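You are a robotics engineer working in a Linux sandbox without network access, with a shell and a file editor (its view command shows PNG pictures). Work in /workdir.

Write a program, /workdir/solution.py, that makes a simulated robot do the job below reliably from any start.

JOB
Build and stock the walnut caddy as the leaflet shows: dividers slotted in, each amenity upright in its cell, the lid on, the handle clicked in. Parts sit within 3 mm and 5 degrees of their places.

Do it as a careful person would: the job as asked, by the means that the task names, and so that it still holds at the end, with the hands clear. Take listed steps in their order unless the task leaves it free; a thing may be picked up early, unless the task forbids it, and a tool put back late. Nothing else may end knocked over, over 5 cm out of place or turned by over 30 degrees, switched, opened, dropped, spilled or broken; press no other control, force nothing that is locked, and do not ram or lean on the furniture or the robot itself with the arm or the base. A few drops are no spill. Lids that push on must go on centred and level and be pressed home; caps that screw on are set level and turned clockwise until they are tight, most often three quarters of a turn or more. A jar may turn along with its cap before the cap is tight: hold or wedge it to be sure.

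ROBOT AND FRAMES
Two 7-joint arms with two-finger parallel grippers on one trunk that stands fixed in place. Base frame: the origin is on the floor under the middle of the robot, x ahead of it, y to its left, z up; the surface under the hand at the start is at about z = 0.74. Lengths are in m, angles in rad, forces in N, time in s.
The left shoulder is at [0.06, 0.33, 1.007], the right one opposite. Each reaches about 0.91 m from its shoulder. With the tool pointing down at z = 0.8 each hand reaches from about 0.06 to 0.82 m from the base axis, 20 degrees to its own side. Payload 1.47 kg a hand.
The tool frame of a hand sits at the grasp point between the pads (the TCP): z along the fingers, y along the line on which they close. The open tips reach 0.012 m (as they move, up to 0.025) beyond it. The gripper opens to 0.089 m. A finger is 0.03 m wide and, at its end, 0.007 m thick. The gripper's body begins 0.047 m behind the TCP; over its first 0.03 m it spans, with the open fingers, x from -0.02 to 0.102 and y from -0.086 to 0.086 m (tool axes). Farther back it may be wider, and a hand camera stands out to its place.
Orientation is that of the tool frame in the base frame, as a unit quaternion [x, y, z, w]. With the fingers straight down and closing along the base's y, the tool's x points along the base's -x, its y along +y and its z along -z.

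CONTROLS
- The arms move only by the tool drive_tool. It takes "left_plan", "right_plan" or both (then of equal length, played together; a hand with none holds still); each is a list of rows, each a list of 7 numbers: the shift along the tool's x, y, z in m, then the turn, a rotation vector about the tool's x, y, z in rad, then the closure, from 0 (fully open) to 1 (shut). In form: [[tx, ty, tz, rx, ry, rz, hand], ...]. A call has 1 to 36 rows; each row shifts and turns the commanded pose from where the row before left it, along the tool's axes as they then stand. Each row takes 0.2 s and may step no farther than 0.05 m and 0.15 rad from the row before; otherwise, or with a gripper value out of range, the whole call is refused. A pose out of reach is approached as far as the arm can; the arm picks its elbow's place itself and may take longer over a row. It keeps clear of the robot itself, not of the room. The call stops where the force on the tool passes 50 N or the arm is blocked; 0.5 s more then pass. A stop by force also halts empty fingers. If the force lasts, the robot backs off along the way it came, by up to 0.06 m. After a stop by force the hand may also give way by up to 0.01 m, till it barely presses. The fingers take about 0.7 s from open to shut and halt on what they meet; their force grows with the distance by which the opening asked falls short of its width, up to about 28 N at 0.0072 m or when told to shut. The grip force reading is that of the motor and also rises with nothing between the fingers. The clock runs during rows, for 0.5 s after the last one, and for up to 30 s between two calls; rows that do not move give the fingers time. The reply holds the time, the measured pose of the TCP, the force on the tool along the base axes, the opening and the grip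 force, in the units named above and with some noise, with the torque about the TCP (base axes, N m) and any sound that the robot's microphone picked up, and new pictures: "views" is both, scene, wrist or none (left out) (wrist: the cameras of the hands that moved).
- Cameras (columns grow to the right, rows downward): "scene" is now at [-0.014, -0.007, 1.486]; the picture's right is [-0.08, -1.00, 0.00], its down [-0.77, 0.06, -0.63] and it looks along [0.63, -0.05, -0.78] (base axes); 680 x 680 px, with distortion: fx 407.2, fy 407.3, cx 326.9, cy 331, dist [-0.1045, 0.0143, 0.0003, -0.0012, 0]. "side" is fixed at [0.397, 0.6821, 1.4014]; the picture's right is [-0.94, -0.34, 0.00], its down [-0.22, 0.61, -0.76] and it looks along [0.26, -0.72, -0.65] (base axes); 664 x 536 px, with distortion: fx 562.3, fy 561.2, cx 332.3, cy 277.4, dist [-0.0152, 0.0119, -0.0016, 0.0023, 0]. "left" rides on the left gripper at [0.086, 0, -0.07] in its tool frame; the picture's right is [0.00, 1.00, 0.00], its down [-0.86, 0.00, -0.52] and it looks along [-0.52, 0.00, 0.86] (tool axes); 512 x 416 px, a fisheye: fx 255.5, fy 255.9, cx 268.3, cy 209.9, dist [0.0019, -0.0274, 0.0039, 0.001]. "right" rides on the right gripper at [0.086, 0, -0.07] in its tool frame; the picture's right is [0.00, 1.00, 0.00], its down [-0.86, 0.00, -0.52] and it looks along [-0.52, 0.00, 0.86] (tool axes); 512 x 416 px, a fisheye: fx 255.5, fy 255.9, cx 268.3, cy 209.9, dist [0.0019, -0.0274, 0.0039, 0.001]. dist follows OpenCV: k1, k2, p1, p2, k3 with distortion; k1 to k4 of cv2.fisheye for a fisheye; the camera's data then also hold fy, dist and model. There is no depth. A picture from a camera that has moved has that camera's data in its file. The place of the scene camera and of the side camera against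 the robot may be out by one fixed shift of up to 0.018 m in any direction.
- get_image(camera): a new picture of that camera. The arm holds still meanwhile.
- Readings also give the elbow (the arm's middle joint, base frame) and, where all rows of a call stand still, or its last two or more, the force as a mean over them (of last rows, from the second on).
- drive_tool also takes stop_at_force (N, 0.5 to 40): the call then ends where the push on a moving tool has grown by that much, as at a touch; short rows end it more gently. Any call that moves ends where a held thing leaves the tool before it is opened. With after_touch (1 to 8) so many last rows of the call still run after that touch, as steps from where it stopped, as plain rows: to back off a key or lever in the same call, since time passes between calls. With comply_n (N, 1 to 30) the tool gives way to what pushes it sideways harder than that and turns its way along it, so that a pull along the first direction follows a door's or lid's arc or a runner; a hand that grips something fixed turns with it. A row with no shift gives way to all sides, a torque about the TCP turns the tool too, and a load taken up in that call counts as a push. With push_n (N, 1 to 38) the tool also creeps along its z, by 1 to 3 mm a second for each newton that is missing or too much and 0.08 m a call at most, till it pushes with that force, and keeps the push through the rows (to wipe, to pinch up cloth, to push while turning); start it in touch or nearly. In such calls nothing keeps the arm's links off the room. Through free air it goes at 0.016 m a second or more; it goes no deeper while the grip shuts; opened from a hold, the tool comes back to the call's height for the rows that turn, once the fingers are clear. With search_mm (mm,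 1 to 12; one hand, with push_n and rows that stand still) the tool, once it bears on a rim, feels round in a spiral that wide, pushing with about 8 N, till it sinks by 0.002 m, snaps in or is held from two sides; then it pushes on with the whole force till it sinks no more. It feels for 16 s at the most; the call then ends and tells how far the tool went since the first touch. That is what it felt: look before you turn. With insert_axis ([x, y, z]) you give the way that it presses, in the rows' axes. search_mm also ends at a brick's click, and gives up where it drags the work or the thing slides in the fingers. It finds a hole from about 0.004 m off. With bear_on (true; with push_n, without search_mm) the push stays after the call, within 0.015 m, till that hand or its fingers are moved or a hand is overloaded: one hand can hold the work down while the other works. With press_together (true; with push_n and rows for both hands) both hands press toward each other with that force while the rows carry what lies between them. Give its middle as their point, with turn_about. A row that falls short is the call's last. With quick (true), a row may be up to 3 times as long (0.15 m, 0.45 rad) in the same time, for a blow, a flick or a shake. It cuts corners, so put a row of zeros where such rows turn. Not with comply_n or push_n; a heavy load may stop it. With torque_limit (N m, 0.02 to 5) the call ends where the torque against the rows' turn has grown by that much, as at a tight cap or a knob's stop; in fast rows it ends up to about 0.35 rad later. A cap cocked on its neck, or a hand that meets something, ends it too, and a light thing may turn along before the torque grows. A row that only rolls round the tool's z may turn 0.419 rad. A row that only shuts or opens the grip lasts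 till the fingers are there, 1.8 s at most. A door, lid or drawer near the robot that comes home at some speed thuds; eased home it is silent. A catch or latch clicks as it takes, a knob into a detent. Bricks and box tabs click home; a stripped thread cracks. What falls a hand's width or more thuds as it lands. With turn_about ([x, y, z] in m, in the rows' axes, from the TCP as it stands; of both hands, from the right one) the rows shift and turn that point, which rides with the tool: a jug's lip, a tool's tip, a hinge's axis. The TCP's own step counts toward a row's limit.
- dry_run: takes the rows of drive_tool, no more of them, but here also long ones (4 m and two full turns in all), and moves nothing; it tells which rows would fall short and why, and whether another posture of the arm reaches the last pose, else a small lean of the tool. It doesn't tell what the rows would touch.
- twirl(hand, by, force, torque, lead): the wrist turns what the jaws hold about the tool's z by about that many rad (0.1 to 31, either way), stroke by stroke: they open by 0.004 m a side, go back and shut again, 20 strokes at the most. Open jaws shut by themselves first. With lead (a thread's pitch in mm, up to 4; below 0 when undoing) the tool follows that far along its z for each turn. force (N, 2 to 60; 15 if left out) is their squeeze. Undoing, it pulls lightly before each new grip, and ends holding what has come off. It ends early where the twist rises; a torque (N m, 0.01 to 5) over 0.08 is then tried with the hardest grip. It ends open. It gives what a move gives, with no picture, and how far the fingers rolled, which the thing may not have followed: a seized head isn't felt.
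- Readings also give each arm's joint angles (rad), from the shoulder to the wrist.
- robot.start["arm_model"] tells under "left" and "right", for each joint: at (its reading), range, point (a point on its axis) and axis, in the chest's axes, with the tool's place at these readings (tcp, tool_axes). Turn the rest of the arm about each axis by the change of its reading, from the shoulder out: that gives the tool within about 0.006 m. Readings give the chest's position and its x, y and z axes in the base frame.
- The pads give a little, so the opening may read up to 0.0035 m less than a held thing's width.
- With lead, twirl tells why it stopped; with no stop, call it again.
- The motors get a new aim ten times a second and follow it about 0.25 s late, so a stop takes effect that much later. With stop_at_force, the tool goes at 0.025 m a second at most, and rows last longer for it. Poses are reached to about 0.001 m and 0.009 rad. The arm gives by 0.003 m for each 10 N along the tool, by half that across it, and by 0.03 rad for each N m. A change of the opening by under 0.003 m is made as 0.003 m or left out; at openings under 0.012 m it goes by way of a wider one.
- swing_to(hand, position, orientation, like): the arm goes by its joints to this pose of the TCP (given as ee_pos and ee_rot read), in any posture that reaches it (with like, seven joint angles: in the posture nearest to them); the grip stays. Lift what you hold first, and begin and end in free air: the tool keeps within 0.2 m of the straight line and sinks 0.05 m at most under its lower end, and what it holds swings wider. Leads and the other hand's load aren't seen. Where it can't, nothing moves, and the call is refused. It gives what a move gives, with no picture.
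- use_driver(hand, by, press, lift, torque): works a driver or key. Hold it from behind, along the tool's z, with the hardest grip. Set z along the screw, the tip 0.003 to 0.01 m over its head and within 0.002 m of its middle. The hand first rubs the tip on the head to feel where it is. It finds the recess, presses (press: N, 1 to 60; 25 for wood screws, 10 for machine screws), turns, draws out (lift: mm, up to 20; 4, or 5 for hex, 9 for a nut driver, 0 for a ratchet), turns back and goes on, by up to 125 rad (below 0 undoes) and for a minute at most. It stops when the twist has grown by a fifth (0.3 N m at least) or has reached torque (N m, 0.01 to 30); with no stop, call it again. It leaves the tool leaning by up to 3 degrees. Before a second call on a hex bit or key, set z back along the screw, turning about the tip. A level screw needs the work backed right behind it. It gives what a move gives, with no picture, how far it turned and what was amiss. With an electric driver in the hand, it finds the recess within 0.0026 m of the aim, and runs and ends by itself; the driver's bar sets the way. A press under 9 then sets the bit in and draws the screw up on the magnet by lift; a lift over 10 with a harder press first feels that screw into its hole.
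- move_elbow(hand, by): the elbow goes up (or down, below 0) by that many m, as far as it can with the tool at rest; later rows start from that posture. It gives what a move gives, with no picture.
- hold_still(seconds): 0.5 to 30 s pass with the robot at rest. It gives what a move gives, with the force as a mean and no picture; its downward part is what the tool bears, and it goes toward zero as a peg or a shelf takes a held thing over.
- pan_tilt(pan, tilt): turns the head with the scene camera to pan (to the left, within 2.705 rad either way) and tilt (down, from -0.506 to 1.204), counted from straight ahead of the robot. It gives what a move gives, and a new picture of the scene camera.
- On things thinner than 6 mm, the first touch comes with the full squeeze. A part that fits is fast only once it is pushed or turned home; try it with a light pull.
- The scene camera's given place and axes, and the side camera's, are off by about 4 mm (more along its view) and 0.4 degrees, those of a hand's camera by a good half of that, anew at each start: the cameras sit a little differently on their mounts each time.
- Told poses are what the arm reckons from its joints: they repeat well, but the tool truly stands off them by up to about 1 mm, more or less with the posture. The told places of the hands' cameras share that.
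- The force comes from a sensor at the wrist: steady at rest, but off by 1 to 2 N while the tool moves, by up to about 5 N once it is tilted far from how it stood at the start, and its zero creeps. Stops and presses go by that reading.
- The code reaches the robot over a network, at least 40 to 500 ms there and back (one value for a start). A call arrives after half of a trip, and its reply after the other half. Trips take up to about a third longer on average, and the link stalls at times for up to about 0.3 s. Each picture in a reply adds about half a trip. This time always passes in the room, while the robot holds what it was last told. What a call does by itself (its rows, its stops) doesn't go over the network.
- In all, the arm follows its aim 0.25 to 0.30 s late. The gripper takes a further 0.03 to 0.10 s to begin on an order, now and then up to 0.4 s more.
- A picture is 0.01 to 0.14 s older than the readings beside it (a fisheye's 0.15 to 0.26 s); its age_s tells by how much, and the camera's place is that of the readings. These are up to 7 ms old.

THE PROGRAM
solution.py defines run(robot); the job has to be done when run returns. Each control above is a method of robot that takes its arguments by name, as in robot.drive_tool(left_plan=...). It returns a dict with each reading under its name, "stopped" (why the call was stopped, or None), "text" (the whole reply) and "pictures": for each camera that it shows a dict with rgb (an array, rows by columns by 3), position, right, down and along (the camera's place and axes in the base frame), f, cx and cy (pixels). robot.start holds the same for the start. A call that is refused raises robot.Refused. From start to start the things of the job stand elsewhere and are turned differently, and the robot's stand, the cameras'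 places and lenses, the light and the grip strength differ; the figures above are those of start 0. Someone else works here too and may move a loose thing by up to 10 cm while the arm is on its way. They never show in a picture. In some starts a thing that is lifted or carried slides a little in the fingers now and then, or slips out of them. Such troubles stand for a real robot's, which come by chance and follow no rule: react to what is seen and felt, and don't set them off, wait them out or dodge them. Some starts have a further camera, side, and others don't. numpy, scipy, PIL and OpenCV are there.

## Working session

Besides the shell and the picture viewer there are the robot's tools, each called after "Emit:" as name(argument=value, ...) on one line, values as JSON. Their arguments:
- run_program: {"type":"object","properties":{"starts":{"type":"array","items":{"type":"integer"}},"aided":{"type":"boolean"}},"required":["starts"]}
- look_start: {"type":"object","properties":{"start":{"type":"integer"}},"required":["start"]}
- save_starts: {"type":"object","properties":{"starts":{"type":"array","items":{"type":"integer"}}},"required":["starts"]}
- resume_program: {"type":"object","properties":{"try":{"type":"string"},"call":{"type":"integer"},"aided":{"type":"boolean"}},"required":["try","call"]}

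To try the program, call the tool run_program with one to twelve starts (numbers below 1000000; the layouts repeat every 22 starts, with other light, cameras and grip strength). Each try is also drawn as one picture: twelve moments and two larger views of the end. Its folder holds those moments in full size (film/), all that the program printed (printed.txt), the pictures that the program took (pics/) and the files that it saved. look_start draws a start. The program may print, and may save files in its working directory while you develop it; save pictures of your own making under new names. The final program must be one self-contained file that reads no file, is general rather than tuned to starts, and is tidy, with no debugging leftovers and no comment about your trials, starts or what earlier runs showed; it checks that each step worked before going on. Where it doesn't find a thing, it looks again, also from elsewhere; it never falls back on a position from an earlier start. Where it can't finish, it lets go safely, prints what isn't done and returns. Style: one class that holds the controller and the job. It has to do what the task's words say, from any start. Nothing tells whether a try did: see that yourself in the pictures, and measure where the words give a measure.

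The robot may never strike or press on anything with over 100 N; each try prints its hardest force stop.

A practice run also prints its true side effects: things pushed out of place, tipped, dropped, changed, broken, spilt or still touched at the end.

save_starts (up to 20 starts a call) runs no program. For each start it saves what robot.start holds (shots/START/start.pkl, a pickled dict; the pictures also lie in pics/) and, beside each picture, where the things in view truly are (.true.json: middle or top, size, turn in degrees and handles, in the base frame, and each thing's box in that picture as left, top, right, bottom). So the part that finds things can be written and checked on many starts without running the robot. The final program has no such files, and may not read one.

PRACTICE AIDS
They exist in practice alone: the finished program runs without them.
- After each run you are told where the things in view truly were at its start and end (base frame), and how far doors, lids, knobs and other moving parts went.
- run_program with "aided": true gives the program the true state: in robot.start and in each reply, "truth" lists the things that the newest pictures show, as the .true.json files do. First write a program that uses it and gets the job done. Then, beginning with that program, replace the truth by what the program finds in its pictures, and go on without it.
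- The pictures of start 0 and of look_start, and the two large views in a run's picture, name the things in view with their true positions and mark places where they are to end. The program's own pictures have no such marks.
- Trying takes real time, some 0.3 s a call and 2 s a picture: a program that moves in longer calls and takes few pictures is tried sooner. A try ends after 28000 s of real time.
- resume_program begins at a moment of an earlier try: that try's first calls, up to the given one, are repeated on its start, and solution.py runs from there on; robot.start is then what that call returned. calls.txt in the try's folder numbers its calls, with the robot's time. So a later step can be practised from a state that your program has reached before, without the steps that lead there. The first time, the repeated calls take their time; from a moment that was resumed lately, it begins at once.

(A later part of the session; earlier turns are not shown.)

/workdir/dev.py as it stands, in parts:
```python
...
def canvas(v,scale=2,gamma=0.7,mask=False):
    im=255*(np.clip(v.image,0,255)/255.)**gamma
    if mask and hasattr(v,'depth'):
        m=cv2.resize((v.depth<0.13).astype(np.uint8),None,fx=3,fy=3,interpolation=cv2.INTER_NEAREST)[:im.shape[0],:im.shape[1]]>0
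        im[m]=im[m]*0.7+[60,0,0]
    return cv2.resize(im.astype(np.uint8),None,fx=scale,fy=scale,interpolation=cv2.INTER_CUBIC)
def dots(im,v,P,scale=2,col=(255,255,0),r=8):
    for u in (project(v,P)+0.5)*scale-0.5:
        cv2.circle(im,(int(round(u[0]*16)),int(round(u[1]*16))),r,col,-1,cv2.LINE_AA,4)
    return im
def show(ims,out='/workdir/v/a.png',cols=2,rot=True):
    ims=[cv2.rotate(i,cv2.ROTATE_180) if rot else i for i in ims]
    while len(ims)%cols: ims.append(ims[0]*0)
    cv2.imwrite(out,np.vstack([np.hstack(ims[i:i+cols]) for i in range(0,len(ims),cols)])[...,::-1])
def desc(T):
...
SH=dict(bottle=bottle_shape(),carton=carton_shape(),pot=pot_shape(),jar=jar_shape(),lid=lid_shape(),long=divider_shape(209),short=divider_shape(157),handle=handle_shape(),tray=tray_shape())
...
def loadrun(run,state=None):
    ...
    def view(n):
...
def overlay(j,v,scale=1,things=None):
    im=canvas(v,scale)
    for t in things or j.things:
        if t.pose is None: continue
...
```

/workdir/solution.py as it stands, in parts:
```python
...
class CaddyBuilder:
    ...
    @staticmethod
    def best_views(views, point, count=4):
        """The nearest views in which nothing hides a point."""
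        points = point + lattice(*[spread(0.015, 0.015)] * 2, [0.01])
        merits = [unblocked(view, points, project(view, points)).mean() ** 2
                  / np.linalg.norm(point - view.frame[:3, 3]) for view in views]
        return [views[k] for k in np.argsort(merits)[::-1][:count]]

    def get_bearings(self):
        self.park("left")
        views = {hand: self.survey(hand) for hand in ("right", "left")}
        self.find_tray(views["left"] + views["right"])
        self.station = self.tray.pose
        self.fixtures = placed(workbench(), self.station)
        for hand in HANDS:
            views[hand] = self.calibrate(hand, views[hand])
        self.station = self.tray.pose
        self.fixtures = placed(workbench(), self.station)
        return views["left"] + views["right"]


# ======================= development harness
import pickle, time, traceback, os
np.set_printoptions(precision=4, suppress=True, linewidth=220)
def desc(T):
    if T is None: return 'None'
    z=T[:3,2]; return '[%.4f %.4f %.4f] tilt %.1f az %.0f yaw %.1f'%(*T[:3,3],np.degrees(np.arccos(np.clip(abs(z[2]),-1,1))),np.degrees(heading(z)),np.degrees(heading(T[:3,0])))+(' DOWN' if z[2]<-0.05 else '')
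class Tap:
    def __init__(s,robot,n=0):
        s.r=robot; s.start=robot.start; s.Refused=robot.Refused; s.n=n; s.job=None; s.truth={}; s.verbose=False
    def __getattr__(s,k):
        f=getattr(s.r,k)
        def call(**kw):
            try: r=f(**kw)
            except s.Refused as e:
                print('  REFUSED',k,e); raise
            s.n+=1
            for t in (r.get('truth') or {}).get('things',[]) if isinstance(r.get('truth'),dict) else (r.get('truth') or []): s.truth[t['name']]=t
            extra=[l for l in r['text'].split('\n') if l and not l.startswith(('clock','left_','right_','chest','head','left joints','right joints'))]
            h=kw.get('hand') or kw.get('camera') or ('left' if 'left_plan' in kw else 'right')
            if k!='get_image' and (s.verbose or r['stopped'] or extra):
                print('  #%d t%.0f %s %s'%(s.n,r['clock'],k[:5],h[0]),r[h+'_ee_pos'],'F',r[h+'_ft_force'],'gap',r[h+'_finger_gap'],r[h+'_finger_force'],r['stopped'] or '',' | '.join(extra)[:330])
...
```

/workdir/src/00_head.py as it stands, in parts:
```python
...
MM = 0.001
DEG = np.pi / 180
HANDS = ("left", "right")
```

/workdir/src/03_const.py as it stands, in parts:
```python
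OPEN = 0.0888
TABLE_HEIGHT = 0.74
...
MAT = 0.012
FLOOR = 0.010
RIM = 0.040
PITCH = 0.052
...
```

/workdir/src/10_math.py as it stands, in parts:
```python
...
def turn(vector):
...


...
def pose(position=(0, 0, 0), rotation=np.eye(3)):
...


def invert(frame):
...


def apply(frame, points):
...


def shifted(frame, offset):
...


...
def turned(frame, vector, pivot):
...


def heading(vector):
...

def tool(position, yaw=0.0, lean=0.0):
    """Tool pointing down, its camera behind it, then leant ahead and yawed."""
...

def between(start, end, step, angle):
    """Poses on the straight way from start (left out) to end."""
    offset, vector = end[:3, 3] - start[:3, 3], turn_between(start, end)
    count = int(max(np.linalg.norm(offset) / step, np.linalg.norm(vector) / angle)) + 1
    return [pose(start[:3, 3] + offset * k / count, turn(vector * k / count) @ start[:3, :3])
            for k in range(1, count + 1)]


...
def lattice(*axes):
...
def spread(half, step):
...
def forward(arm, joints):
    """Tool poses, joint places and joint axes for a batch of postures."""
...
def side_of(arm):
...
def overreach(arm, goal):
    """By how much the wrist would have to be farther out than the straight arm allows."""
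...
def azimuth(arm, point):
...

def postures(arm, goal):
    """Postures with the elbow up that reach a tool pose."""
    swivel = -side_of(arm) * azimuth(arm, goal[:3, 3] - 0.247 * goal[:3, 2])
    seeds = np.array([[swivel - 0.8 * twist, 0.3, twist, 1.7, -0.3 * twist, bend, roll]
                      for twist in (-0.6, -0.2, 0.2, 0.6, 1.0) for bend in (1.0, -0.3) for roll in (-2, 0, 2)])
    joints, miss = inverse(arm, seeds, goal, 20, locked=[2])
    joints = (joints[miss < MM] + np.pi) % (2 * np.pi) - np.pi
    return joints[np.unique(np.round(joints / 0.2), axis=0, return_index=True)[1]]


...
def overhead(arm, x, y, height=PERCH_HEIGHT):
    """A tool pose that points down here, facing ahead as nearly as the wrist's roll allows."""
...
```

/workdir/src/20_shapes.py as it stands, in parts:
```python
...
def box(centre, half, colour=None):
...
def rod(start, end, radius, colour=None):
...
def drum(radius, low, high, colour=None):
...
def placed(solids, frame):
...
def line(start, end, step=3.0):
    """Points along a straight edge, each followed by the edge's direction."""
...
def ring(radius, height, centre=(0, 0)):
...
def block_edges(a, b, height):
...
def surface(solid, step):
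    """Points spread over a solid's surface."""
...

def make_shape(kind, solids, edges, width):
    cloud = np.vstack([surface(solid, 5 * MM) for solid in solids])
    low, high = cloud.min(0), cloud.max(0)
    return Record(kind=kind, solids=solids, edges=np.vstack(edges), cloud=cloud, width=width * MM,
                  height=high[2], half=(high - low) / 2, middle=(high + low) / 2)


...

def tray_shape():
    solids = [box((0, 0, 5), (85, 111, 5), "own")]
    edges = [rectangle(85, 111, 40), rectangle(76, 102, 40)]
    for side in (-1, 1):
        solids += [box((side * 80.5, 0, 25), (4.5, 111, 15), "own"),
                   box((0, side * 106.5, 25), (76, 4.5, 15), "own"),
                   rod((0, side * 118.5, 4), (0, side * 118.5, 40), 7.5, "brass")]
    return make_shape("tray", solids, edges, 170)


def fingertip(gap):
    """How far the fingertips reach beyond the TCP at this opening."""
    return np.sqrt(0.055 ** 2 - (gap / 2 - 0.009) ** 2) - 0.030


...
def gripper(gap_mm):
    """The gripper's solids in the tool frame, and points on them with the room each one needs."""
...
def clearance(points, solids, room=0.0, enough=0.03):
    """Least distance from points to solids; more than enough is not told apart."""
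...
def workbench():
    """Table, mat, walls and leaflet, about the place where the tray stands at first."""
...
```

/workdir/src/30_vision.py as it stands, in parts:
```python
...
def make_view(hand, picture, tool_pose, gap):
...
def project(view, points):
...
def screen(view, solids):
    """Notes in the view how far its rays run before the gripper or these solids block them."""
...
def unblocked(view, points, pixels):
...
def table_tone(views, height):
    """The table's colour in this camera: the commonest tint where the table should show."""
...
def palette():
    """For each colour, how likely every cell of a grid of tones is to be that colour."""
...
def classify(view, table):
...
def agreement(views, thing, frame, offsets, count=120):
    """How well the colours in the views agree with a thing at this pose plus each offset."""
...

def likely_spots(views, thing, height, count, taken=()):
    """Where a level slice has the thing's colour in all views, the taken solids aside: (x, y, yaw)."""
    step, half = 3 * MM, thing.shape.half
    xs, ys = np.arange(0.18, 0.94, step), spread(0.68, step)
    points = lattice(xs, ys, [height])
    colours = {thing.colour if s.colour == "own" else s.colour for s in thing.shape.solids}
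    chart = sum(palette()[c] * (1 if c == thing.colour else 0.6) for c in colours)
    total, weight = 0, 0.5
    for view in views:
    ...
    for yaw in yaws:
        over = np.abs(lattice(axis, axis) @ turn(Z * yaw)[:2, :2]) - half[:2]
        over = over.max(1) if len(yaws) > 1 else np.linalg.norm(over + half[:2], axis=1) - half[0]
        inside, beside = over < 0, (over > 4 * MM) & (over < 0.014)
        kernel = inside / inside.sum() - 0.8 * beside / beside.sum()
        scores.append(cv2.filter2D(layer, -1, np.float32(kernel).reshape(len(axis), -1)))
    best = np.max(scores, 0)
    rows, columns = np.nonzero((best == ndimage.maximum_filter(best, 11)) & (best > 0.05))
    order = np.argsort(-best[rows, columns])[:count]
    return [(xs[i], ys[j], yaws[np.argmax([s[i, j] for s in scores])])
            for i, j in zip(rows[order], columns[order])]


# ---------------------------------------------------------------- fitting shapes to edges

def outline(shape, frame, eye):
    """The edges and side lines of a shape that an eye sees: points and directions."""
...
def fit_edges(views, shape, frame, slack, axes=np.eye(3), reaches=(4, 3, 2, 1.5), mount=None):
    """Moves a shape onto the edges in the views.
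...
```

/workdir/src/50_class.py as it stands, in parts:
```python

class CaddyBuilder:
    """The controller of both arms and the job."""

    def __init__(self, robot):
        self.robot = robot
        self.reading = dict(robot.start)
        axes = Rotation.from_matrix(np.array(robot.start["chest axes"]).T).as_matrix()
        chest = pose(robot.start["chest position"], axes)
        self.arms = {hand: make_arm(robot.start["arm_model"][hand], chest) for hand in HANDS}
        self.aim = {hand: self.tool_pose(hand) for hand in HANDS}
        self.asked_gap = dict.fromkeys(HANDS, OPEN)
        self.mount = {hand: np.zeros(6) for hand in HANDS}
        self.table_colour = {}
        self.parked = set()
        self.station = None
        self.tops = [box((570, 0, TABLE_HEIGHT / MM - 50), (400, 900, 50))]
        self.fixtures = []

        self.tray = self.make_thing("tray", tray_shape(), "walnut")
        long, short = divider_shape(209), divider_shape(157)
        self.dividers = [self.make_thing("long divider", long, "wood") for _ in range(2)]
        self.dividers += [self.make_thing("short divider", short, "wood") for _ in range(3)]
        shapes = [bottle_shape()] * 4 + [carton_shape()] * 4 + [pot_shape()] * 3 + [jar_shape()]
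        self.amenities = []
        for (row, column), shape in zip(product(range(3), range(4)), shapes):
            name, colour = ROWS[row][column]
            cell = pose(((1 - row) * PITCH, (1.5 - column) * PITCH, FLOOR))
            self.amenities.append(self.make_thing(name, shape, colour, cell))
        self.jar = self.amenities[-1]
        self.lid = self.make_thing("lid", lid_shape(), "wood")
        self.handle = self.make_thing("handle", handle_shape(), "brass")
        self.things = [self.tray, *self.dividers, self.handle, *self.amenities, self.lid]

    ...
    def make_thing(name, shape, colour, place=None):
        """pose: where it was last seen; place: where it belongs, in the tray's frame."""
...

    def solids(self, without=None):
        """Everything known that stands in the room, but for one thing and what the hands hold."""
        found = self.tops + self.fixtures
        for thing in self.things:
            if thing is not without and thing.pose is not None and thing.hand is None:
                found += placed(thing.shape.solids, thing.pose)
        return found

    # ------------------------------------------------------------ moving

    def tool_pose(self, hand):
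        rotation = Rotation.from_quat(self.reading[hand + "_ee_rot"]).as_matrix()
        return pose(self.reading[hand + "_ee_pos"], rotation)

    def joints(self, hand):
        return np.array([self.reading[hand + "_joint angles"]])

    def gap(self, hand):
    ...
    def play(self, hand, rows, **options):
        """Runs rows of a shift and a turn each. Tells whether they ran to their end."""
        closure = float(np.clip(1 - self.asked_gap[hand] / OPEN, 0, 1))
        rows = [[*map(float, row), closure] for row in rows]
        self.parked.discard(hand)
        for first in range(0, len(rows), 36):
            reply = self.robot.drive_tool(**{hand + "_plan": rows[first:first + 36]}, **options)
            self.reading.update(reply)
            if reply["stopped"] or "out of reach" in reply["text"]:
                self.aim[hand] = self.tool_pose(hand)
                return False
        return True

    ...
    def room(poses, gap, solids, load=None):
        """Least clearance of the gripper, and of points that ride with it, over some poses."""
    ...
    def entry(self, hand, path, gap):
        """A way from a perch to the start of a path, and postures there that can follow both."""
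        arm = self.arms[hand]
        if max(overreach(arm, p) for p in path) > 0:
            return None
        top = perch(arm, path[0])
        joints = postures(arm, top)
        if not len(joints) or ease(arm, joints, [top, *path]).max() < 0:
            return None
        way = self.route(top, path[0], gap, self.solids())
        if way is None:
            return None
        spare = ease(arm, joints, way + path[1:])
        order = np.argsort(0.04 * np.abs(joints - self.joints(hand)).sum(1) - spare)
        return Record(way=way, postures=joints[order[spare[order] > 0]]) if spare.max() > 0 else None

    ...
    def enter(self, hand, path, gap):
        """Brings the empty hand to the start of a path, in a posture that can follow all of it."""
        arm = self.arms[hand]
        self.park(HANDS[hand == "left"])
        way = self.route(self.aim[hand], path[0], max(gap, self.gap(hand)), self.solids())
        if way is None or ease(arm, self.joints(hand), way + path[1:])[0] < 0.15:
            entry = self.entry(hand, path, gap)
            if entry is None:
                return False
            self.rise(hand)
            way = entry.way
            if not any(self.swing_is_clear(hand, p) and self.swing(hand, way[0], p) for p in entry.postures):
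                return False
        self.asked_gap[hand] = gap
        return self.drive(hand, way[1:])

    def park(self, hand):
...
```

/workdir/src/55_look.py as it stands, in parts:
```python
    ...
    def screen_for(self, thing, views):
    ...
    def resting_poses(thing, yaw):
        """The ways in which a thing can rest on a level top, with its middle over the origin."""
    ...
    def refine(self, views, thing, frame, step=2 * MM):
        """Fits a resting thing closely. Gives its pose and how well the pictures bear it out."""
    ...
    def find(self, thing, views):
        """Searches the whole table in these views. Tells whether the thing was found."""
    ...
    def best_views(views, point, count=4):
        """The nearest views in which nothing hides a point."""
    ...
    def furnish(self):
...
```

View /workdir/v/a.png

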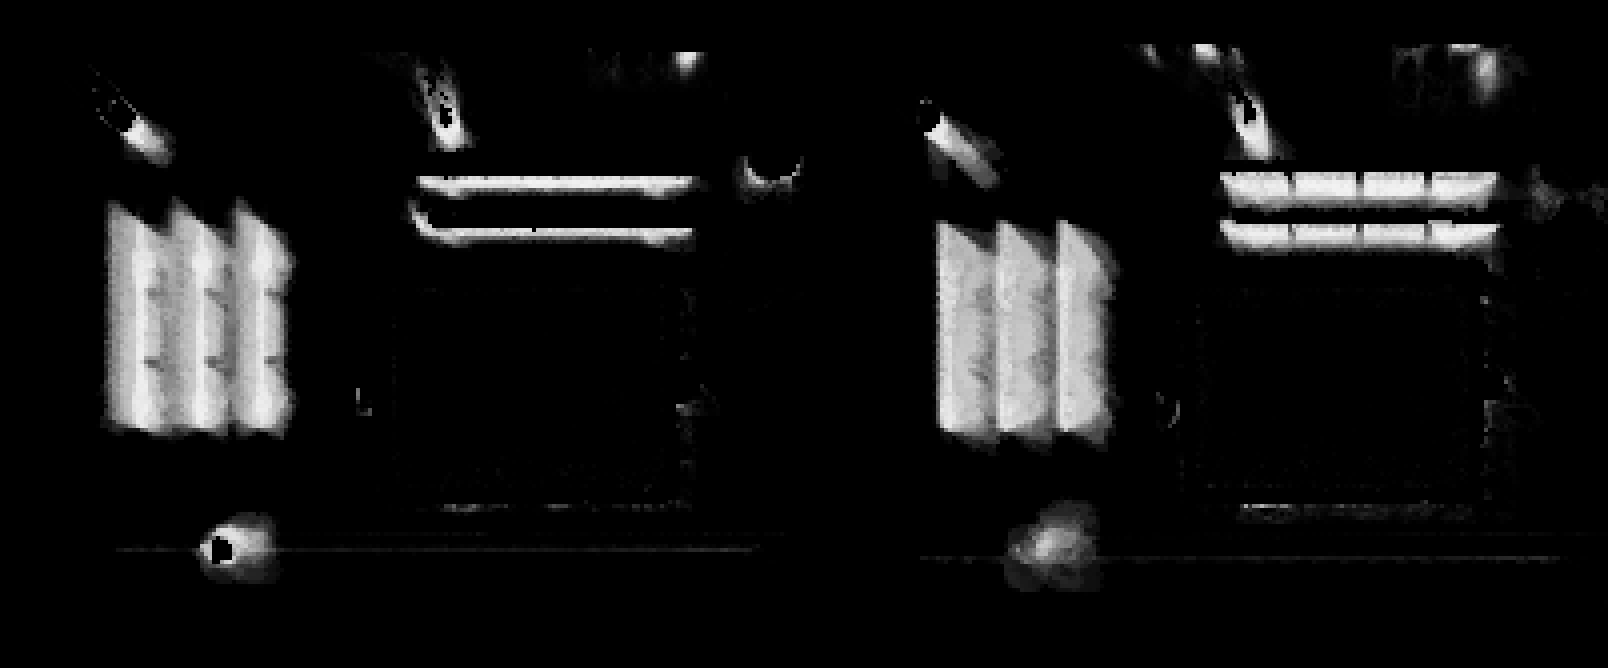

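```bash
cd /workdir && cat > t.py <<'E'
from dev import *
j=loadrun('008_start14',53); j.furnish()
V=[j.view(n) for n in j.metas]
pale=('black','cream','grey','white')
for t in sorted(j.things[1:],key=lambda t:t.colour in pale):
    t0=time.time(); ok=j.find(t,V); print(t.name,ok,round(t.score,2),desc(t.pose) if ok else '',round(time.time()-t0,1))
show([overlay(j,j.view(n),2) for n in (15,17,20,22)],cols=2)
E
python t.py
```

```text
long divider True 0.92 [0.6731 0.3564 0.7514] tilt 0.1 az -61 yaw 0.1 1.2
long divider True 1.21 [0.7679 0.1355 0.7524] tilt 0.1 az -5 yaw 90.0 0.9
short divider True 1.0 [0.6546 0.4450 0.7521] tilt 0.1 az -26 yaw 0.1 0.9
short divider True 0.97 [0.6548 0.4002 0.7525] tilt 0.2 az -77 yaw 0.3 0.9
short divider True 1.21 [0.7302 0.1614 0.7523] tilt 0.2 az -174 yaw 89.9 0.9
handle True 1.05 [0.8057 0.3349 0.7598] tilt 0.1 az -77 yaw 90.4 1.0
mouth rinse True 1.07 [0.7464 -0.2323 0.7568] tilt 91.6 az -92 yaw 91.8 1.1
hair balm True 1.19 [0.7825 -0.0292 0.7516] tilt 0.0 az 90 yaw 0.0 1.1
bath foam True 1.09 [0.6865 -0.2173 0.7566] tilt 91.5 az -90 yaw 95.5 1.2
sewing kit True 1.29 [0.6193 -0.1719 0.7517] tilt 0.1 az 172 yaw -6.9 1.2
cotton buds True 1.27 [0.6194 -0.1004 0.7516] tilt 0.1 az 93 yaw 3.0 1.2
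shaving foam True 1.34 [0.6988 -0.0180 0.7514] tilt 0.1 az 106 yaw 19.4 1.2
face scrub True 1.24 [0.4433 -0.1140 0.7395] tilt 0.1 az 49 yaw -0.0 0.7
body butter True 1.23 [0.5179 -0.1923 0.7518] tilt 0.1 az 101 yaw 0.0 0.9
lid True 0.85 [0.4878 0.3827 0.7502] tilt 0.0 az -30 yaw 0.0 0.7
hand cream False 0  1.6
shoe sponge True 1.07 [0.6872 -0.1173 0.7513] tilt 0.1 az 120 yaw 20.0 1.1
foot soak True 0.97 [0.6195 -0.0289 0.7511] tilt 0.3 az 89 yaw -0.0 1.0
cream jar True 1.19 [0.4621 -0.0400 0.7399] tilt 0.1 az 27 yaw -0.0 1.0
```

```bash
cd /workdir && cat > t.py <<'E'
from dev import *
j=loadrun('008_start14',53); j.furnish()
V=[j.view(n) for n in j.metas]
def crop(v,P,r=30,s=5):
    u=project(v,np.array(P)); im=cv2.getRectSubPix(canvas(v,1),(2*r,2*r),(float(u[0]),float(u[1]))); im=cv2.resize(im,None,fx=s,fy=s,interpolation=cv2.INTER_CUBIC)
    im=cv2.rotate(im,cv2.ROTATE_180); cv2.putText(im,str(v.n),(5,20),0,0.7,(0,255,255),2); return im
j.screen_for(j.lid,V)
ims=[crop(v,[0.488,0.383,0.76]) for v in j.best_views(V,np.array([0.488,0.383,0.76]),6)]
ims+=[crop(v,[0.872,-0.125,0.757],50,3) for v in j.best_views(V,np.array([0.872,-0.125,0.757]),6)]
show(ims,cols=6,rot=False)
t=j.amenities[3]
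print(np.array(likely_spots(V,t,0.768,8)))
t=j.dividers[0]
for x,y,yaw in likely_spots(V,t,0.768,4):
    near=j.best_views(V,np.array([x,y,0.768])); f=shifted(j.resting_poses(t,yaw)[0],[x,y,0.752])
    off=lattice(spread(0.01,0.0033),spread(0.01,0.0033),[0]); sc=agreement(near,t,f,off,60); f=shifted(f,off[sc.argmax()])
    g,s=j.refine(near,t,f); print(x,y,[v.n for v in near],sc.max(),desc(f),desc(g),s)
E
python t.py
```

```text
[[ 0.846  0.006  0.   ]
 [ 0.846  0.126  0.   ]
 [ 0.846  0.195  0.   ]
 [ 0.894 -0.123  0.   ]
 [ 0.843  0.282  0.   ]
 [ 0.873  0.363  0.   ]
 [ 0.828 -0.12   0.   ]
 [ 0.846  0.342  0.   ]]
0.7620000000000005 0.135 [49, 53, 30, 47] 0.5304073106294407 [0.7653 0.1350 0.7520] tilt 0.0 az 0 yaw 90.0 [0.7678 0.1355 0.7526] tilt 0.0 az -158 yaw 90.0 1.1340850115796113
0.7260000000000004 0.135 [49, 53, 30, 32] 0.546874346191017 [0.7293 0.1383 0.7520] tilt 0.0 az 0 yaw 90.0 [0.7300 0.1352 0.7525] tilt 0.0 az -118 yaw 90.0 1.177146942600903
0.6600000000000004 0.354 [32, 28, 26, 41] 0.5147231916077523 [0.6699 0.3573 0.7520] tilt 0.0 az 0 yaw 0.0 [0.6732 0.3563 0.7515] tilt 0.1 az -57 yaw 0.1 0.9176180352377076
0.6570000000000005 0.354 [32, 28, 26, 41] 0.5297915409644468 [0.6669 0.3573 0.7520] tilt 0.0 az 0 yaw 0.0 [0.6731 0.3564 0.7514] tilt 0.1 az -62 yaw 0.1 0.925008593060987
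```

View /workdir/v/a.png

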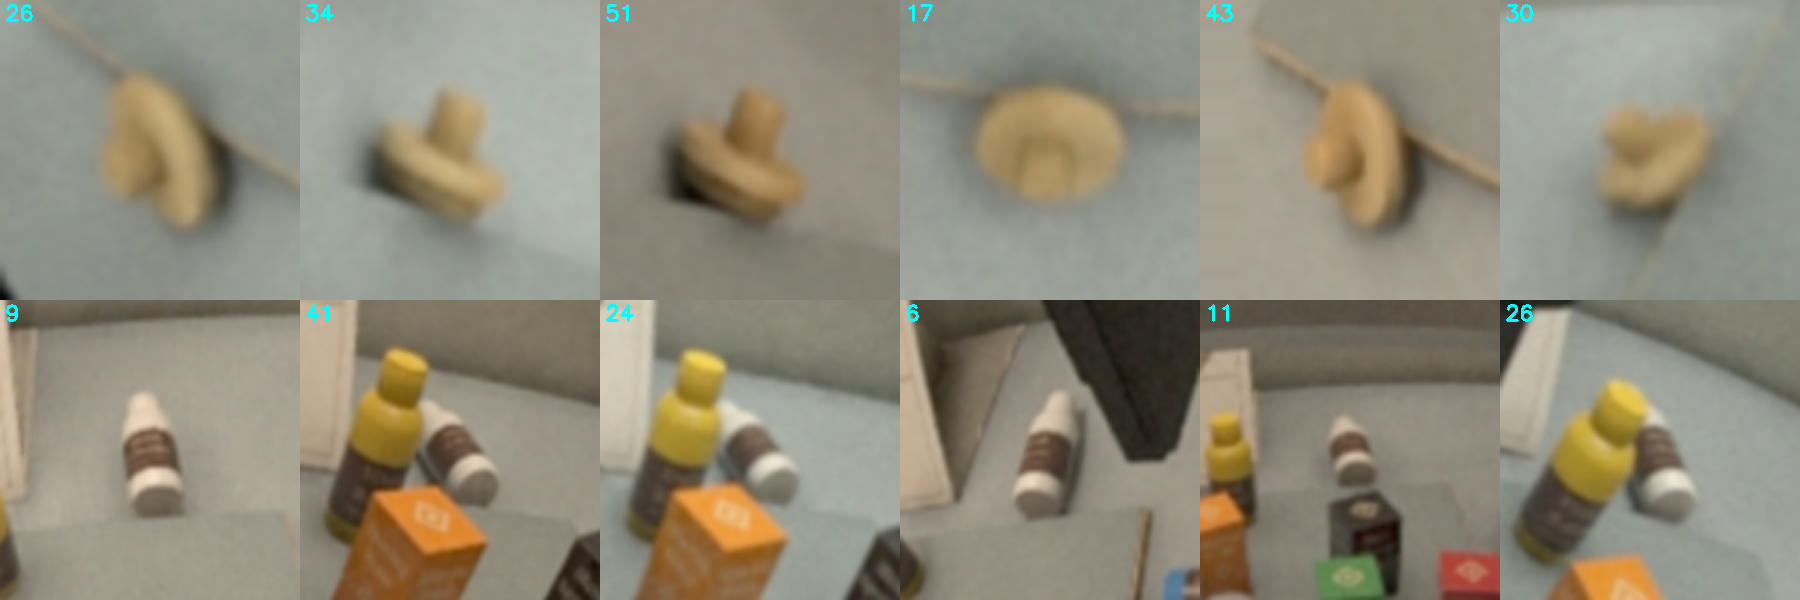

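```bash
cd /workdir && cat > t.py <<'E'
from dev import *
j=loadrun('008_start14',53); j.furnish()
V=[j.view(n) for n in j.metas]
t=j.dividers[0]
r=j.refine
def rr(v,t,f,*a):
    o=r(v,t,f,*a); print([x.n for x in v],desc(f),desc(o[0]),o[1],clearance(apply(o[0],t.shape.cloud),j.solids(t)),clearance(apply(o[0],[t.shape.middle]),j.solids(t))); return o
j.refine=rr
j.find(t,V)
E
python t.py
```

```text
[32, 28, 26, 41] [0.6670 0.3573 0.7520] tilt 0.0 az 0 yaw 0.0 [0.6731 0.3564 0.7514] tilt 0.1 az -61 yaw 0.1 0.920877877295631 -0.0007074228045675394 0.014388610579940371
[32, 28, 26, 41] [0.6667 0.3573 0.7520] tilt 0.0 az 0 yaw 0.0 [0.6724 0.3564 0.7514] tilt 0.1 az -64 yaw 0.0 0.9079416487127899 -0.0007379934792305452 0.014342155639242815
[17, 26, 32, 41] [0.6477 0.4470 0.7520] tilt 0.0 az 0 yaw 0.0 [0.6555 0.4450 0.7520] tilt 0.1 az -32 yaw 0.1 0.737110124538594 -0.0002814068249093211 0.014916069212036946
[17, 32, 26, 28] [0.6603 0.4023 0.7520] tilt 0.0 az 0 yaw 0.0 [0.6608 0.4000 0.7535] tilt 0.2 az -76 yaw 0.2 0.6650640266043026 0.001330363976345489 0.016414585627665457
```

```bash
cd /workdir && cat > t.py <<'E'
from dev import *
j=loadrun('008_start14',53); j.furnish()
V=[j.view(n) for n in j.metas]
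t=j.dividers[0]
j.screen_for(t,V)
print(j.station[2,3])
for h in (0.768,j.station[2,3]+0.016): print(np.array(likely_spots(V,t,h,6,[])))
E
python t.py; sed -n '/def find(/,/return thing.score/p' src/55_look.py | head -12
```

```text
0.7520427251737337
[[0.762  0.135  1.5708]
 [0.726  0.135  1.5708]
 [0.66   0.354  0.    ]
 [0.657  0.354  0.    ]
 [0.651  0.447  0.    ]
 [0.654  0.402  0.    ]]
[[0.762  0.135  1.5708]
 [0.726  0.135  1.5708]
 [0.657  0.354  0.    ]
 [0.66   0.354  0.    ]
 [0.651  0.447  0.    ]
 [0.657  0.399  0.    ]]
    def find(self, thing, views):
        """Searches the whole table in these views. Tells whether the thing was found."""
        self.screen_for(thing, views)
        height = self.station[2, 3] + {"handle": 0.136, "lid": 0.002}.get(thing.shape.kind, 0.016)
        reach = 0.01 if thing.shape.kind in ("divider", "handle") else 0.02
        trials, others = [], self.solids(without=thing)
        taken = [solid for other in self.things if other is not thing and other.pose is not None
                 and other.colour == thing.colour for solid in placed(other.shape.solids, other.pose)]
        for x, y, yaw in likely_spots(views, thing, height, 4, taken):
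            near = self.best_views(views, np.array([x, y, height]))
            offsets = lattice(x + spread(reach, reach / 3), y + spread(reach, reach / 3), self.levels(x, y))
            middle = offsets.mean(0)
```

```bash
cd /workdir && python - <<'E'
p='src/20_shapes.py'; s=open(p).read()
old=s[s.index("def make_shape("):s.index("def tray_shape():")]
new='''def make_hold(width, height, lean=0, depth=0, shift=0, roll=0, cost=0.0):
    """The tool in a shape's frame, closing along its y, with the tips this deep past a point."""
    point = np.array([shift, 0, height]) * MM
    frame = turned(tool(point, 0, lean * DEG), X * roll * DEG, point)
    frame = shifted(frame, frame[:3, 2] * (depth * MM - fingertip(width * MM)))
    return Record(width=width * MM, tool=frame, cost=cost)


def top_holds(width, height):
    return [make_hold(width, height, lean) for lean in (0, 10, -10, 20, -20, 30, -30)]


def side_holds(width, high, middle):
    """Holds for a lying thing: from its top's side to stand it up, from elsewhere to move it."""
    holds = []
    for lean, side in product((35, 45, 55, 70, 90, 110, 120, 130), (-1, 1)):
        slant = abs(90 - lean) * DEG
        depth = min(11, (13.5 - 15 * np.sin(slant)) / np.cos(slant))
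        holds.append(make_hold(width, high if lean < 90 else middle, side * lean, depth, cost=0.5))
    return holds


def make_shape(kind, solids, edges, holds=(), symmetry=24):
    cloud = np.vstack([surface(solid, 5 * MM) for solid in solids])
    low, high = cloud.min(0), cloud.max(0)
    return Record(kind=kind, solids=solids, edges=np.vstack(edges), cloud=cloud, holds=holds,
                  symmetry=symmetry, height=high[2], half=(high - low) / 2, middle=(high + low) / 2)


def bottle_shape():
    solids = [drum(17, 0, 11, "own"), drum(17, 11, 47, "label"), drum(17, 47, 63, "own"),
              drum(14, 63, 70, "own"), drum(10.7, 70, 92, "own")]
    edges = [ring(16, 0), ring(17, 11), ring(17, 47), ring(10.3, 92)]
    return make_shape("bottle", solids, edges, top_holds(21.4, 77) + side_holds(34, 46, 33))


def carton_shape():
    return make_shape("carton", [box((0, 0, 33), (18, 18, 33), "own")], block_edges(18, 18, 66),
                      top_holds(36, 55) + side_holds(36, 42, 33), 4)


def pot_shape():
    solids = [drum(17.7, 0, 34, "own"), drum(19, 34, 46, "own")]
    return make_shape("pot", solids, [ring(17.2, 0), ring(18.7, 46)],
                      top_holds(38, 36) + side_holds(38, 27, 32))


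def jar_shape():
    return make_shape("jar", [drum(19, 0, 44, "own")], [ring(18.7, 0), ring(18.8, 44), ring(16, 44)],
                      top_holds(38, 34) + side_holds(38, 24, 22))


def lid_shape():
    solids = [drum(15, 0, 5, "own"), drum(18.5, 5, 12, "own"), drum(6.8, 12, 27, "own")]
    holds = [make_hold(13.6, 14 + 15 * np.sin(abs(lean) * DEG), lean) for lean in (0, 10, -10, 20, -20)]
    return make_shape("lid", solids, [ring(18.3, 5), ring(18.3, 12), ring(6.6, 27)], holds)


def divider_shape(length):
    solids = [box((0, 0, 15), (length / 2, 2, 15), "own")]
    holds = [make_hold(4, 13, lean, shift=shift, cost=abs(shift) / 30)
             for lean in (0, 15, -15, 28, -28, 38, -38) for shift in (0, 26, -26)]
    return make_shape("divider", solids, block_edges(length / 2, 2, 30), holds, 2)


def handle_shape():
    solids = [rod((-50, 0, 128), (50, 0, 128), 9, "walnut")]
    for side in (-1, 1):
        bends = [(side * (98.5 + 20 * np.cos(a)), 0, 108 + 20 * np.sin(a))
                 for a in np.linspace(0, np.pi / 2, 4)]
        points = [(side * 118.5, 0, 0), *bends, (side * 50, 0, 128)]
        solids += [rod(a, b, 3.5, "own") for a, b in zip(points, points[1:])]
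    ends = [line((x, -3, 137), (x, 3, 137)) for x in (-50, 50)]
    holds = [make_hold(18, 128, lean, 16, roll=roll)
             for lean in (0, 15, -15) for roll in (0, 12, -12, 22, -22, 32, -32)]
    return make_shape("handle", solids, ends, holds, 2)


'''
s=s.replace(old,new).replace('return make_shape("tray", solids, edges, 170)','return make_shape("tray", solids, edges)')
s=s.replace('''def fingertip(gap):''','''def alike(shape, frame):
    """The poses that a shape's symmetry makes the same as this one."""
    if shape.symmetry > 4:
        level = heading(frame[2, :3]) if abs(frame[2, 2]) < 0.99 else 0
        frame = frame @ pose(rotation=turn(Z * level))
    return [frame @ pose(rotation=turn(Z * 2 * np.pi * k / shape.symmetry)) for k in range(shape.symmetry)]


def fingertip(gap):''')
open(p,'w').write(s)

p='src/10_math.py'; s=open(p).read()
s=s.replace('''def between(start''','''def aimed(point, yaw, lean, distance):
    """A tool pose whose camera sees a point from this far, below the fingers in the picture."""
    frame = tool(point, yaw, lean)
    return shifted(frame, -frame[:3, :3] @ (np.array([0.086, 0, -0.07]) + distance * np.array([-0.39, 0, 0.92])))


def between(start''')
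s=s.replace('''def postures(arm''','''def winding(arm, goal):
    """How far the wrist is rolled from the end of its range at a tool pose, from 0 to a full turn."""
    yaw = heading(goal[:3, 1]) - np.pi / 2
    return side_of(arm) * (yaw - azimuth(arm, goal[:3, 3] - 0.247 * goal[:3, 2])) % (2 * np.pi)


def postures(arm''')
open(p,'w').write(s)

p='src/50_class.py'; s=open(p).read()
old=s[s.index("    def solids(self"):s.index("    # ------------------------------------------------------------ moving")]
new='''    def solids(self, hand, without=None):
        """Everything known that is in this hand's way, but for one thing and what it holds."""
        other = other_hand(hand)
        found = self.tops + self.fixtures
        for thing in self.things:
            if thing is not without and thing.pose is not None and thing.hand != hand:
                found += placed(thing.shape.solids, thing.pose)
        if self.load(other):
            links = forward(self.arms[other], self.joints(other))[1][0] / MM
            found += placed(gripper(round(self.gap(other) / MM)).solids, self.tool_pose(other))
            found += [rod(links[3], links[5], 90), rod(links[5], links[6], 90)]
        return found

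'''
s=s.replace(old,new).replace("self.solids()","self.solids(hand)")
s=s.replace('''        self.park(HANDS[hand == "left"])
''','''        if not self.load(other_hand(hand)):
            self.park(other_hand(hand))
''')
s=s.replace('''        self.dividers = [self.make_thing("long divider", long, "wood") for _ in range(2)]
        self.dividers += [self.make_thing("short divider", short, "wood") for _ in range(3)]
''','''        slots = [(long, pose((x * PITCH, 0, FLOOR), turn(Z * np.pi / 2))) for x in (-0.5, 0.5)]
        slots += [(short, pose((0, y * PITCH, FLOOR))) for y in (-1, 0, 1)]
        self.dividers = [self.make_thing("long divider" if shape is long else "short divider",
                                         shape, "wood", place) for shape, place in slots]
''')
s=s.replace('self.make_thing("handle", handle_shape(), "brass")','self.make_thing("handle", handle_shape(), "brass", pose(Z * 8 * MM, turn(Z * np.pi / 2)))')
s=s.replace('''        self.parked.discard(hand)
        for first''','''        self.parked.discard(hand)
        load = self.load(hand)
        for first''')
s=s.replace('''            self.reading.update(reply)
            if reply["stopped"]''','''            self.reading.update(reply)
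            if load:
                load.pose = self.tool_pose(hand) @ load.grip
            if reply["stopped"]''')
s=s.replace('''

class CaddyBuilder:''','''

def other_hand(hand):
    return HANDS[hand == "left"]


class CaddyBuilder:''')
open(p,'w').write(s)
E
cat > src/55_look.py <<'E'

    # ------------------------------------------------------------ looking

    def look(self, hand):
        reply = self.robot.get_image(camera=hand)
        self.reading.update(reply)
        view = make_view(hand, reply["pictures"][hand], self.tool_pose(hand), self.gap(hand))
        view.frame = view.told @ pose(self.mount[hand][:3], turn(self.mount[hand][3:]))
        if hand in self.table_colour:
            classify(view, self.table_colour[hand])
        return view

    def look_from(self, hand, poses, enough=99):
        """Pictures from those of the poses that the hand can get to."""
        views = []
        for goal in poses:
            if len(views) < enough and overreach(self.arms[hand], goal) < -0.015 \
                    and self.room([goal], OPEN, self.solids(hand)) > 0.025 and self.enter(hand, [goal], OPEN):
                views.append(self.look(hand))
        return views

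    def look_at(self, hand, point, yaws, lean=0.25):
        """One picture of a point, taken along the first of these bearings that the hand can."""
        poses = [aimed(point, yaw, lean + extra, distance) for distance in (0.2, 0.26, 0.33)
                 for extra in (0, 0.3) for yaw in yaws]
        return self.look_from(hand, poses, 1)

    def survey(self, hand):
        """Pictures of this hand's half of the table from high up."""
        arm = self.arms[hand]
        spots = ((0.40, 0.42), (0.66, 0.36), (0.62, 0.12), (0.38, 0.08))
        views = self.look_from(hand, [overhead(arm, x, y * side_of(arm)) for x, y in spots])
        if hand not in self.table_colour:
            self.table_colour[hand] = table_tone(views, TABLE_HEIGHT)
            for view in views:
                classify(view, self.table_colour[hand])
        return views

    def screen_for(self, thing, views):
        for view in views:
            screen(view, self.solids(view.hand, without=thing)[len(self.tops):])

    def find_tray(self, views):
        self.screen_for(self.tray, views)
        for x, y, yaw in likely_spots(views, self.tray, TABLE_HEIGHT + 0.035)[:2]:
            frame = pose((x, y, TABLE_HEIGHT + MAT), turn(Z * yaw))
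            frame, score = climb(views, self.tray, frame, 4 * MM, 2 * DEG)
            if score > 0.3:
                self.tray.pose = frame
                return
        raise RuntimeError("the tray is not to be seen")

    def calibrate(self, hand, views):
        """Looks at the tray from all round to learn how the camera sits on this hand."""
        arm, centre = self.arms[hand], self.tray.pose[:3, 3]
        side, poses = side_of(arm), []
        outward = azimuth(arm, centre)
        for yaw, lean, height in ((0.5, 0.45, 0.18), (0.5, 0, 0.17), (1.6, 0, 0.14), (2.2, -0.3, 0.19),
                                  (3.0, 0, 0.17), (3.7, 0, 0.14), (4.7, 0, 0.17)):
            goal = tool(centre + Z * height, outward + side * yaw, lean)
            goal = shifted(goal, -goal[:3, 2] * [0.1, 0.1, 0] - goal[:3, 0] * [0.02, 0.02, 0])
            while overreach(arm, goal) > -0.025:
                goal = shifted(goal, turn(Z * outward) @ X * -0.01)
            poses.append(goal)
        views = views + self.look_from(hand, poses)
        self.screen_for(self.tray, views)
        slack = [0.01, 0.01, 2 * MM, 1e-5, 1e-5, 0.05]
        frame, support, self.mount[hand] = fit_edges(
            views, self.tray.shape, self.tray.pose, slack, reaches=(9, 7, 6, 5, 4, 3, 2, 1.5, 1.5),
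            mount=self.mount[hand])
        if support < 0.6:
            raise RuntimeError(f"the {hand} camera does not agree with the tray's outline")
        self.tray.pose = frame
        return views

    def furnish(self):
        self.station = self.tray.pose
        self.tops, self.fixtures = (placed(solids, self.station) for solids in workbench())

    def get_bearings(self):
        self.park("left")
        views = {hand: self.survey(hand) for hand in ("right", "left")}
        self.find_tray(views["left"] + views["right"])
        self.furnish()
        for hand in HANDS:
            views[hand] = self.calibrate(hand, views[hand])
        self.furnish()
        return views["left"] + views["right"]

    # ------------------------------------------------------------ finding things

    def levels(self, x, y):
        """Heights of what a loose thing may rest on near here."""
        base, spot = self.station[2, 3], np.array([[x, y, self.station[2, 3] - MAT / 2]])
        local = apply(invert(self.tops[1].frame), spot)[0]
        beyond = (np.abs(local) - self.tops[1].half)[:2].max()
        found = [base] * bool(beyond < 0.03) + [base - MAT] * bool(beyond > -0.03)
        if (np.abs(apply(invert(self.tray.pose), spot)[0]) < self.tray.shape.half)[:2].all():
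            found = [base + FLOOR, base + RIM]
        return found

    def find(self, thing, views):
        """Searches the whole table in these views. Tells whether the thing was found."""
        self.screen_for(thing, views)
        shape, others = thing.shape, self.solids(views[0].hand, without=thing)
        height = self.station[2, 3] + {"handle": 0.136, "lid": 0.002}.get(shape.kind, 0.016)
        reach = 0.01 if shape.symmetry == 2 else 0.02
        taken = [solid for other in self.things if other is not thing and other.pose is not None
                 and other.colour == thing.colour for solid in placed(other.shape.solids, other.pose)]
        spots = [spot for spot in likely_spots(views, thing, height, taken)
                 if clearance(np.array([[*spot[:2], height + 0.01]]), self.fixtures[:2]) > 0.01]
        trials = []
        for x, y, yaw in spots[:5]:
            near = best_views(views, np.array([x, y, height]))
            offsets = lattice(x + spread(reach, reach / 3), y + spread(reach, reach / 3), self.levels(x, y))
            middle = offsets.mean(0)
            for frame in resting_poses(shape, yaw):
                scores = agreement(near, thing, shifted(frame, middle), offsets - middle, 60)
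                trials.append((scores.max(), shifted(frame, offsets[scores.argmax()]), near))
        trials.sort(key=lambda trial: -trial[0])
        trials = [trial for trial in trials[:5] if trial[0] > 0.7 * trials[0][0] > 0]
        fits = [refine(near, thing, frame) for _, frame, near in trials]
        if max([score for _, score in fits], default=0) < 1.15:
            fits += [refine_freely(near, thing, frame) for _, frame, near in trials[:2]]
        fits = [fit for fit in fits if clearance(apply(fit[0], shape.cloud), others) > -5 * MM
                and clearance(apply(fit[0], [shape.middle]), others) > 2 * MM]
        frame, thing.score = max(fits, key=lambda fit: fit[1], default=(None, 0))
        if thing.score > 0.7:
            thing.pose = frame
        return thing.score > 0.7
E
python - <<'E'
p='/workdir/src/30_vision.py'; s=open(p).read()
s=s.replace("def likely_spots(views, thing, height, count, taken=()):","def likely_spots(views, thing, height, taken=()):").replace("order = np.argsort(-best[rows, columns])[:count]","order = np.argsort(-best[rows, columns])[:15]")
s=s.replace('''

# ---------------------------------------------------------------- fitting shapes to edges''','''

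def best_views(views, point, count=4):
    """The nearest views in which nothing hides a point."""
    points = point + lattice(*[spread(0.015, 0.015)] * 2, [0.01])
    merits = [unblocked(view, points, project(view, points)).mean() ** 2
              / np.linalg.norm(point - view.frame[:3, 3]) for view in views]
    return [views[k] for k in np.argsort(merits)[::-1][:count]]


def resting_poses(shape, yaw):
    """The ways in which a shape can rest on a level top, with its middle over the origin."""
    if shape.symmetry == 2:
        rotations = [turn(Z * yaw)]
    elif shape.kind == "lid":
        rotations = [np.eye(3)]
    else:
        standing = np.arange(0, 90, 18) if shape.kind == "carton" else [0]
        lying = np.arange(0, 360 if shape.kind == "bottle" else 180, 22.5)
        rotations = [turn(Z * a * DEG) for a in standing]
        rotations += [turn(Z * a * DEG) @ turn(Y * np.pi / 2) for a in lying]
    lift = 8 * MM if shape.kind == "handle" else 0
    return [pose(-(r @ shape.middle) * [1, 1, 0] + Z * (lift - (shape.cloud @ r[2]).min()), r)
            for r in rotations]


def climb(views, thing, frame, step, angle, shifts=(X, Y), turns=(Z,)):
    """Shifts and turns a thing, along and about these axes, to where the colours agree best."""
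    for _ in range(12):
        offsets = lattice(*[spread(2 * step, step)] * len(shifts)) @ shifts
        centre = apply(frame, thing.shape.middle)
        trials = [frame] + [turned(frame, axis * a, centre) for axis in turns for a in (-angle, angle)]
        scores = np.array([agreement(views, thing, trial, offsets, 150) for trial in trials])
        trial, offset = np.unravel_index(scores.argmax(), scores.shape)
        frame = shifted(trials[trial], offsets[offset])
        if scores.max() < scores[0].max() + 0.01:
            step, angle = step / 2, angle / 2
        if step < 0.6 * MM:
            break
    return frame, scores.max()


# ---------------------------------------------------------------- fitting shapes to edges''')
s+='''

def merit(views, thing, frame, support):
    """How well the pictures bear out a pose: about 1.2 when they do, under 0.6 when they don't."""
    return agreement(views, thing, frame, np.zeros((1, 3)), 400)[0] + 0.6 * support


def refine(views, thing, frame, step=2 * MM):
    """Fits a thing closely that stays at its height and tilt. Gives its pose and merit."""
    upright = abs(frame[2, 2]) > 0.99
    turns = [] if upright and thing.shape.symmetry > 4 else [Z]
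    angle = 1.5 * DEG if thing.shape.symmetry == 2 else 8 * DEG
    frame, _ = climb(views, thing, frame, step, angle, turns=turns)
    lean, rise = 0.003 if upright else 0.02, MM if len(views) > 1 else 0.05 * MM
    slack = [4 * MM, 4 * MM, rise, lean, lean, 0.1 if turns else 1e-5]
    frame, support, _ = fit_edges(views, thing.shape, frame, slack)
    return frame, merit(views, thing, frame, support)


def refine_freely(views, thing, frame):
    """Fits a thing that may lean on something. It has to fit clearly better to count as much."""
    angle = 5 * DEG if thing.shape.symmetry == 2 else 14 * DEG
    frame, _ = climb(views, thing, frame, 3 * MM, angle, np.eye(3), np.eye(3))
    frame, support, _ = fit_edges(views, thing.shape, frame, [3 * MM] * 3 + [0.1] * 3)
    return frame, merit(views, thing, frame, support) - 0.08
'''
open(p,'w').write(s)
E
cat > t.py <<'E'
from dev import *
j=loadrun('008_start14',53); j.furnish()
for t in j.things[1:]:
    t.pose=None; t.shape=SH[t.shape.kind if t.shape.kind!='divider' else t.name.split()[0]]
V=[j.view(n) for n in j.metas]
pale=('black','cream','grey','white')
for t in sorted(j.things[1:],key=lambda t:t.colour in pale):
    t0=time.time(); ok=j.find(t,V); print(t.name,ok,round(t.score,2),desc(t.pose) if ok else '',round(time.time()-t0,1))
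pickle.dump([t.pose for t in j.things],open('v/p14.pkl','wb'))
E
python t.py
```

```text
long divider True 1.28 [0.7302 0.1355 0.7522] tilt 0.1 az -173 yaw 90.0 1.0
long divider True 1.21 [0.7679 0.1355 0.7524] tilt 0.1 az -6 yaw 90.0 1.0
short divider True 1.17 [0.6548 0.3552 0.7525] tilt 0.1 az -125 yaw -0.1 0.9
short divider True 1.0 [0.6546 0.4450 0.7521] tilt 0.1 az -21 yaw 0.1 1.7
short divider True 0.96 [0.6548 0.4002 0.7524] tilt 0.1 az -80 yaw 0.3 1.2
handle True 1.05 [0.8058 0.3349 0.7598] tilt 0.1 az -80 yaw 90.3 1.4
mouth rinse True 1.06 [0.7464 -0.2324 0.7567] tilt 91.3 az -92 yaw 90.3 2.2
hair balm True 1.19 [0.7825 -0.0292 0.7516] tilt 0.0 az 98 yaw 0.0 1.3
bath foam True 1.03 [0.6868 -0.2174 0.7563] tilt 91.2 az -90 yaw 91.2 1.7
sewing kit True 1.23 [0.6192 -0.1719 0.7517] tilt 0.1 az 170 yaw -6.9 1.2
cotton buds True 1.27 [0.6196 -0.1005 0.7515] tilt 0.1 az 86 yaw 3.0 1.3
shaving foam True 1.34 [0.6988 -0.0180 0.7513] tilt 0.1 az 104 yaw 19.4 1.2
face scrub True 1.15 [0.4433 -0.1141 0.7393] tilt 0.1 az 51 yaw -0.0 2.1
body butter True 1.23 [0.5179 -0.1923 0.7518] tilt 0.1 az 101 yaw 0.0 0.8
lid True 1.02 [0.4941 0.3832 0.7484] tilt 39.9 az 176 yaw 0.1 1.8
hand cream False 0  3.7
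shoe sponge True 1.09 [0.6874 -0.1173 0.7514] tilt 0.1 az 126 yaw 20.3 2.0
foot soak True 0.98 [0.6195 -0.0289 0.7510] tilt 0.2 az 87 yaw -0.0 2.3
cream jar True 1.18 [0.4621 -0.0399 0.7399] tilt 0.1 az 26 yaw -0.0 1.0
```

```bash
cd /workdir && cat > t.py <<'E'
from dev import *
j=loadrun('008_start14',53); j.furnish()
for t,p in zip(j.things,pickle.load(open('v/p14.pkl','rb'))):
    t.pose=p; t.shape=SH[t.shape.kind if t.shape.kind!='divider' else t.name.split()[0]]
V=[j.view(n) for n in j.metas]
t=j.amenities[3]; j.screen_for(t,V)
for x,y,_ in likely_spots(V,t,0.768): print(round(x,3),round(y,3),clearance(np.array([[x,y,0.778]]),j.fixtures[:2]))
near=best_views(V,np.array([0.872,-0.125,0.768]))
f=pose([0.826,-0.126,0.757],turn(Y*np.pi/2)); print([v.n for v in near],agreement(near,t,f,np.zeros((1,3))),[agreement([v],t,f,np.zeros((1,3))) for v in near])
g,s=refine(near,t,f); print(desc(g),s); t.pose=g
print(clearance(apply(g,t.shape.cloud),j.solids('left',t)))
def crop(v,t,r=40,s=5,pal=None):
    u=project(v,apply(t.pose,t.shape.middle)); j.screen_for(t,[v]); im=canvas(v,s)
    if pal: im=cv2.resize(np.uint8(255*np.dstack([palette()[c][v.cells] for c in pal]).clip(0,1)),None,fx=s,fy=s,interpolation=cv2.INTER_NEAREST)
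    p,_=outline(t.shape,t.pose,v.frame[:3,3]); dots(im,v,p[unblocked(v,p,project(v,p))],s,r=16)
    im=cv2.getRectSubPix(im,(2*r*s,2*r*s),(float(u[0]*s),float(u[1]*s)))
    im=cv2.rotate(im,cv2.ROTATE_180); cv2.putText(im,str(v.n),(5,20),0,0.7,(0,255,255),2); return im
j.screen_for(j.lid,V)
show([crop(v,t) for v in near]+[crop(v,t,pal=('label','white','table')) for v in near]+[crop(v,j.lid) for v in best_views(V,j.lid.pose[:3,3])],cols=4,rot=False)
E
python t.py
```

```text
0.846 0.006 0.014934085752528317
0.846 0.126 0.01495091658667587
0.846 0.195 0.014960594316310714
0.894 -0.123 0.03
0.843 0.282 0.01764581624478076
0.873 0.363 0.02393347355621602
0.828 -0.12 0.03
0.846 0.342 0.015260296248146949
0.831 0.084 0.028310123663289954
0.843 0.057 0.017614258430754093
0.723 -0.255 0.03
0.663 -0.246 0.03
0.207 -0.36 0.03
0.549 0.24 0.03
0.204 0.36 0.03
[9, 24, 41, 11] [0.3856] [array([0.3766]), array([0.356]), array([0.3123]), array([0.2321])]
[0.8275 -0.1261 0.7562] tilt 89.6 az 2 yaw 3.5 0.8861216699406677
-0.0006789073753286426
```

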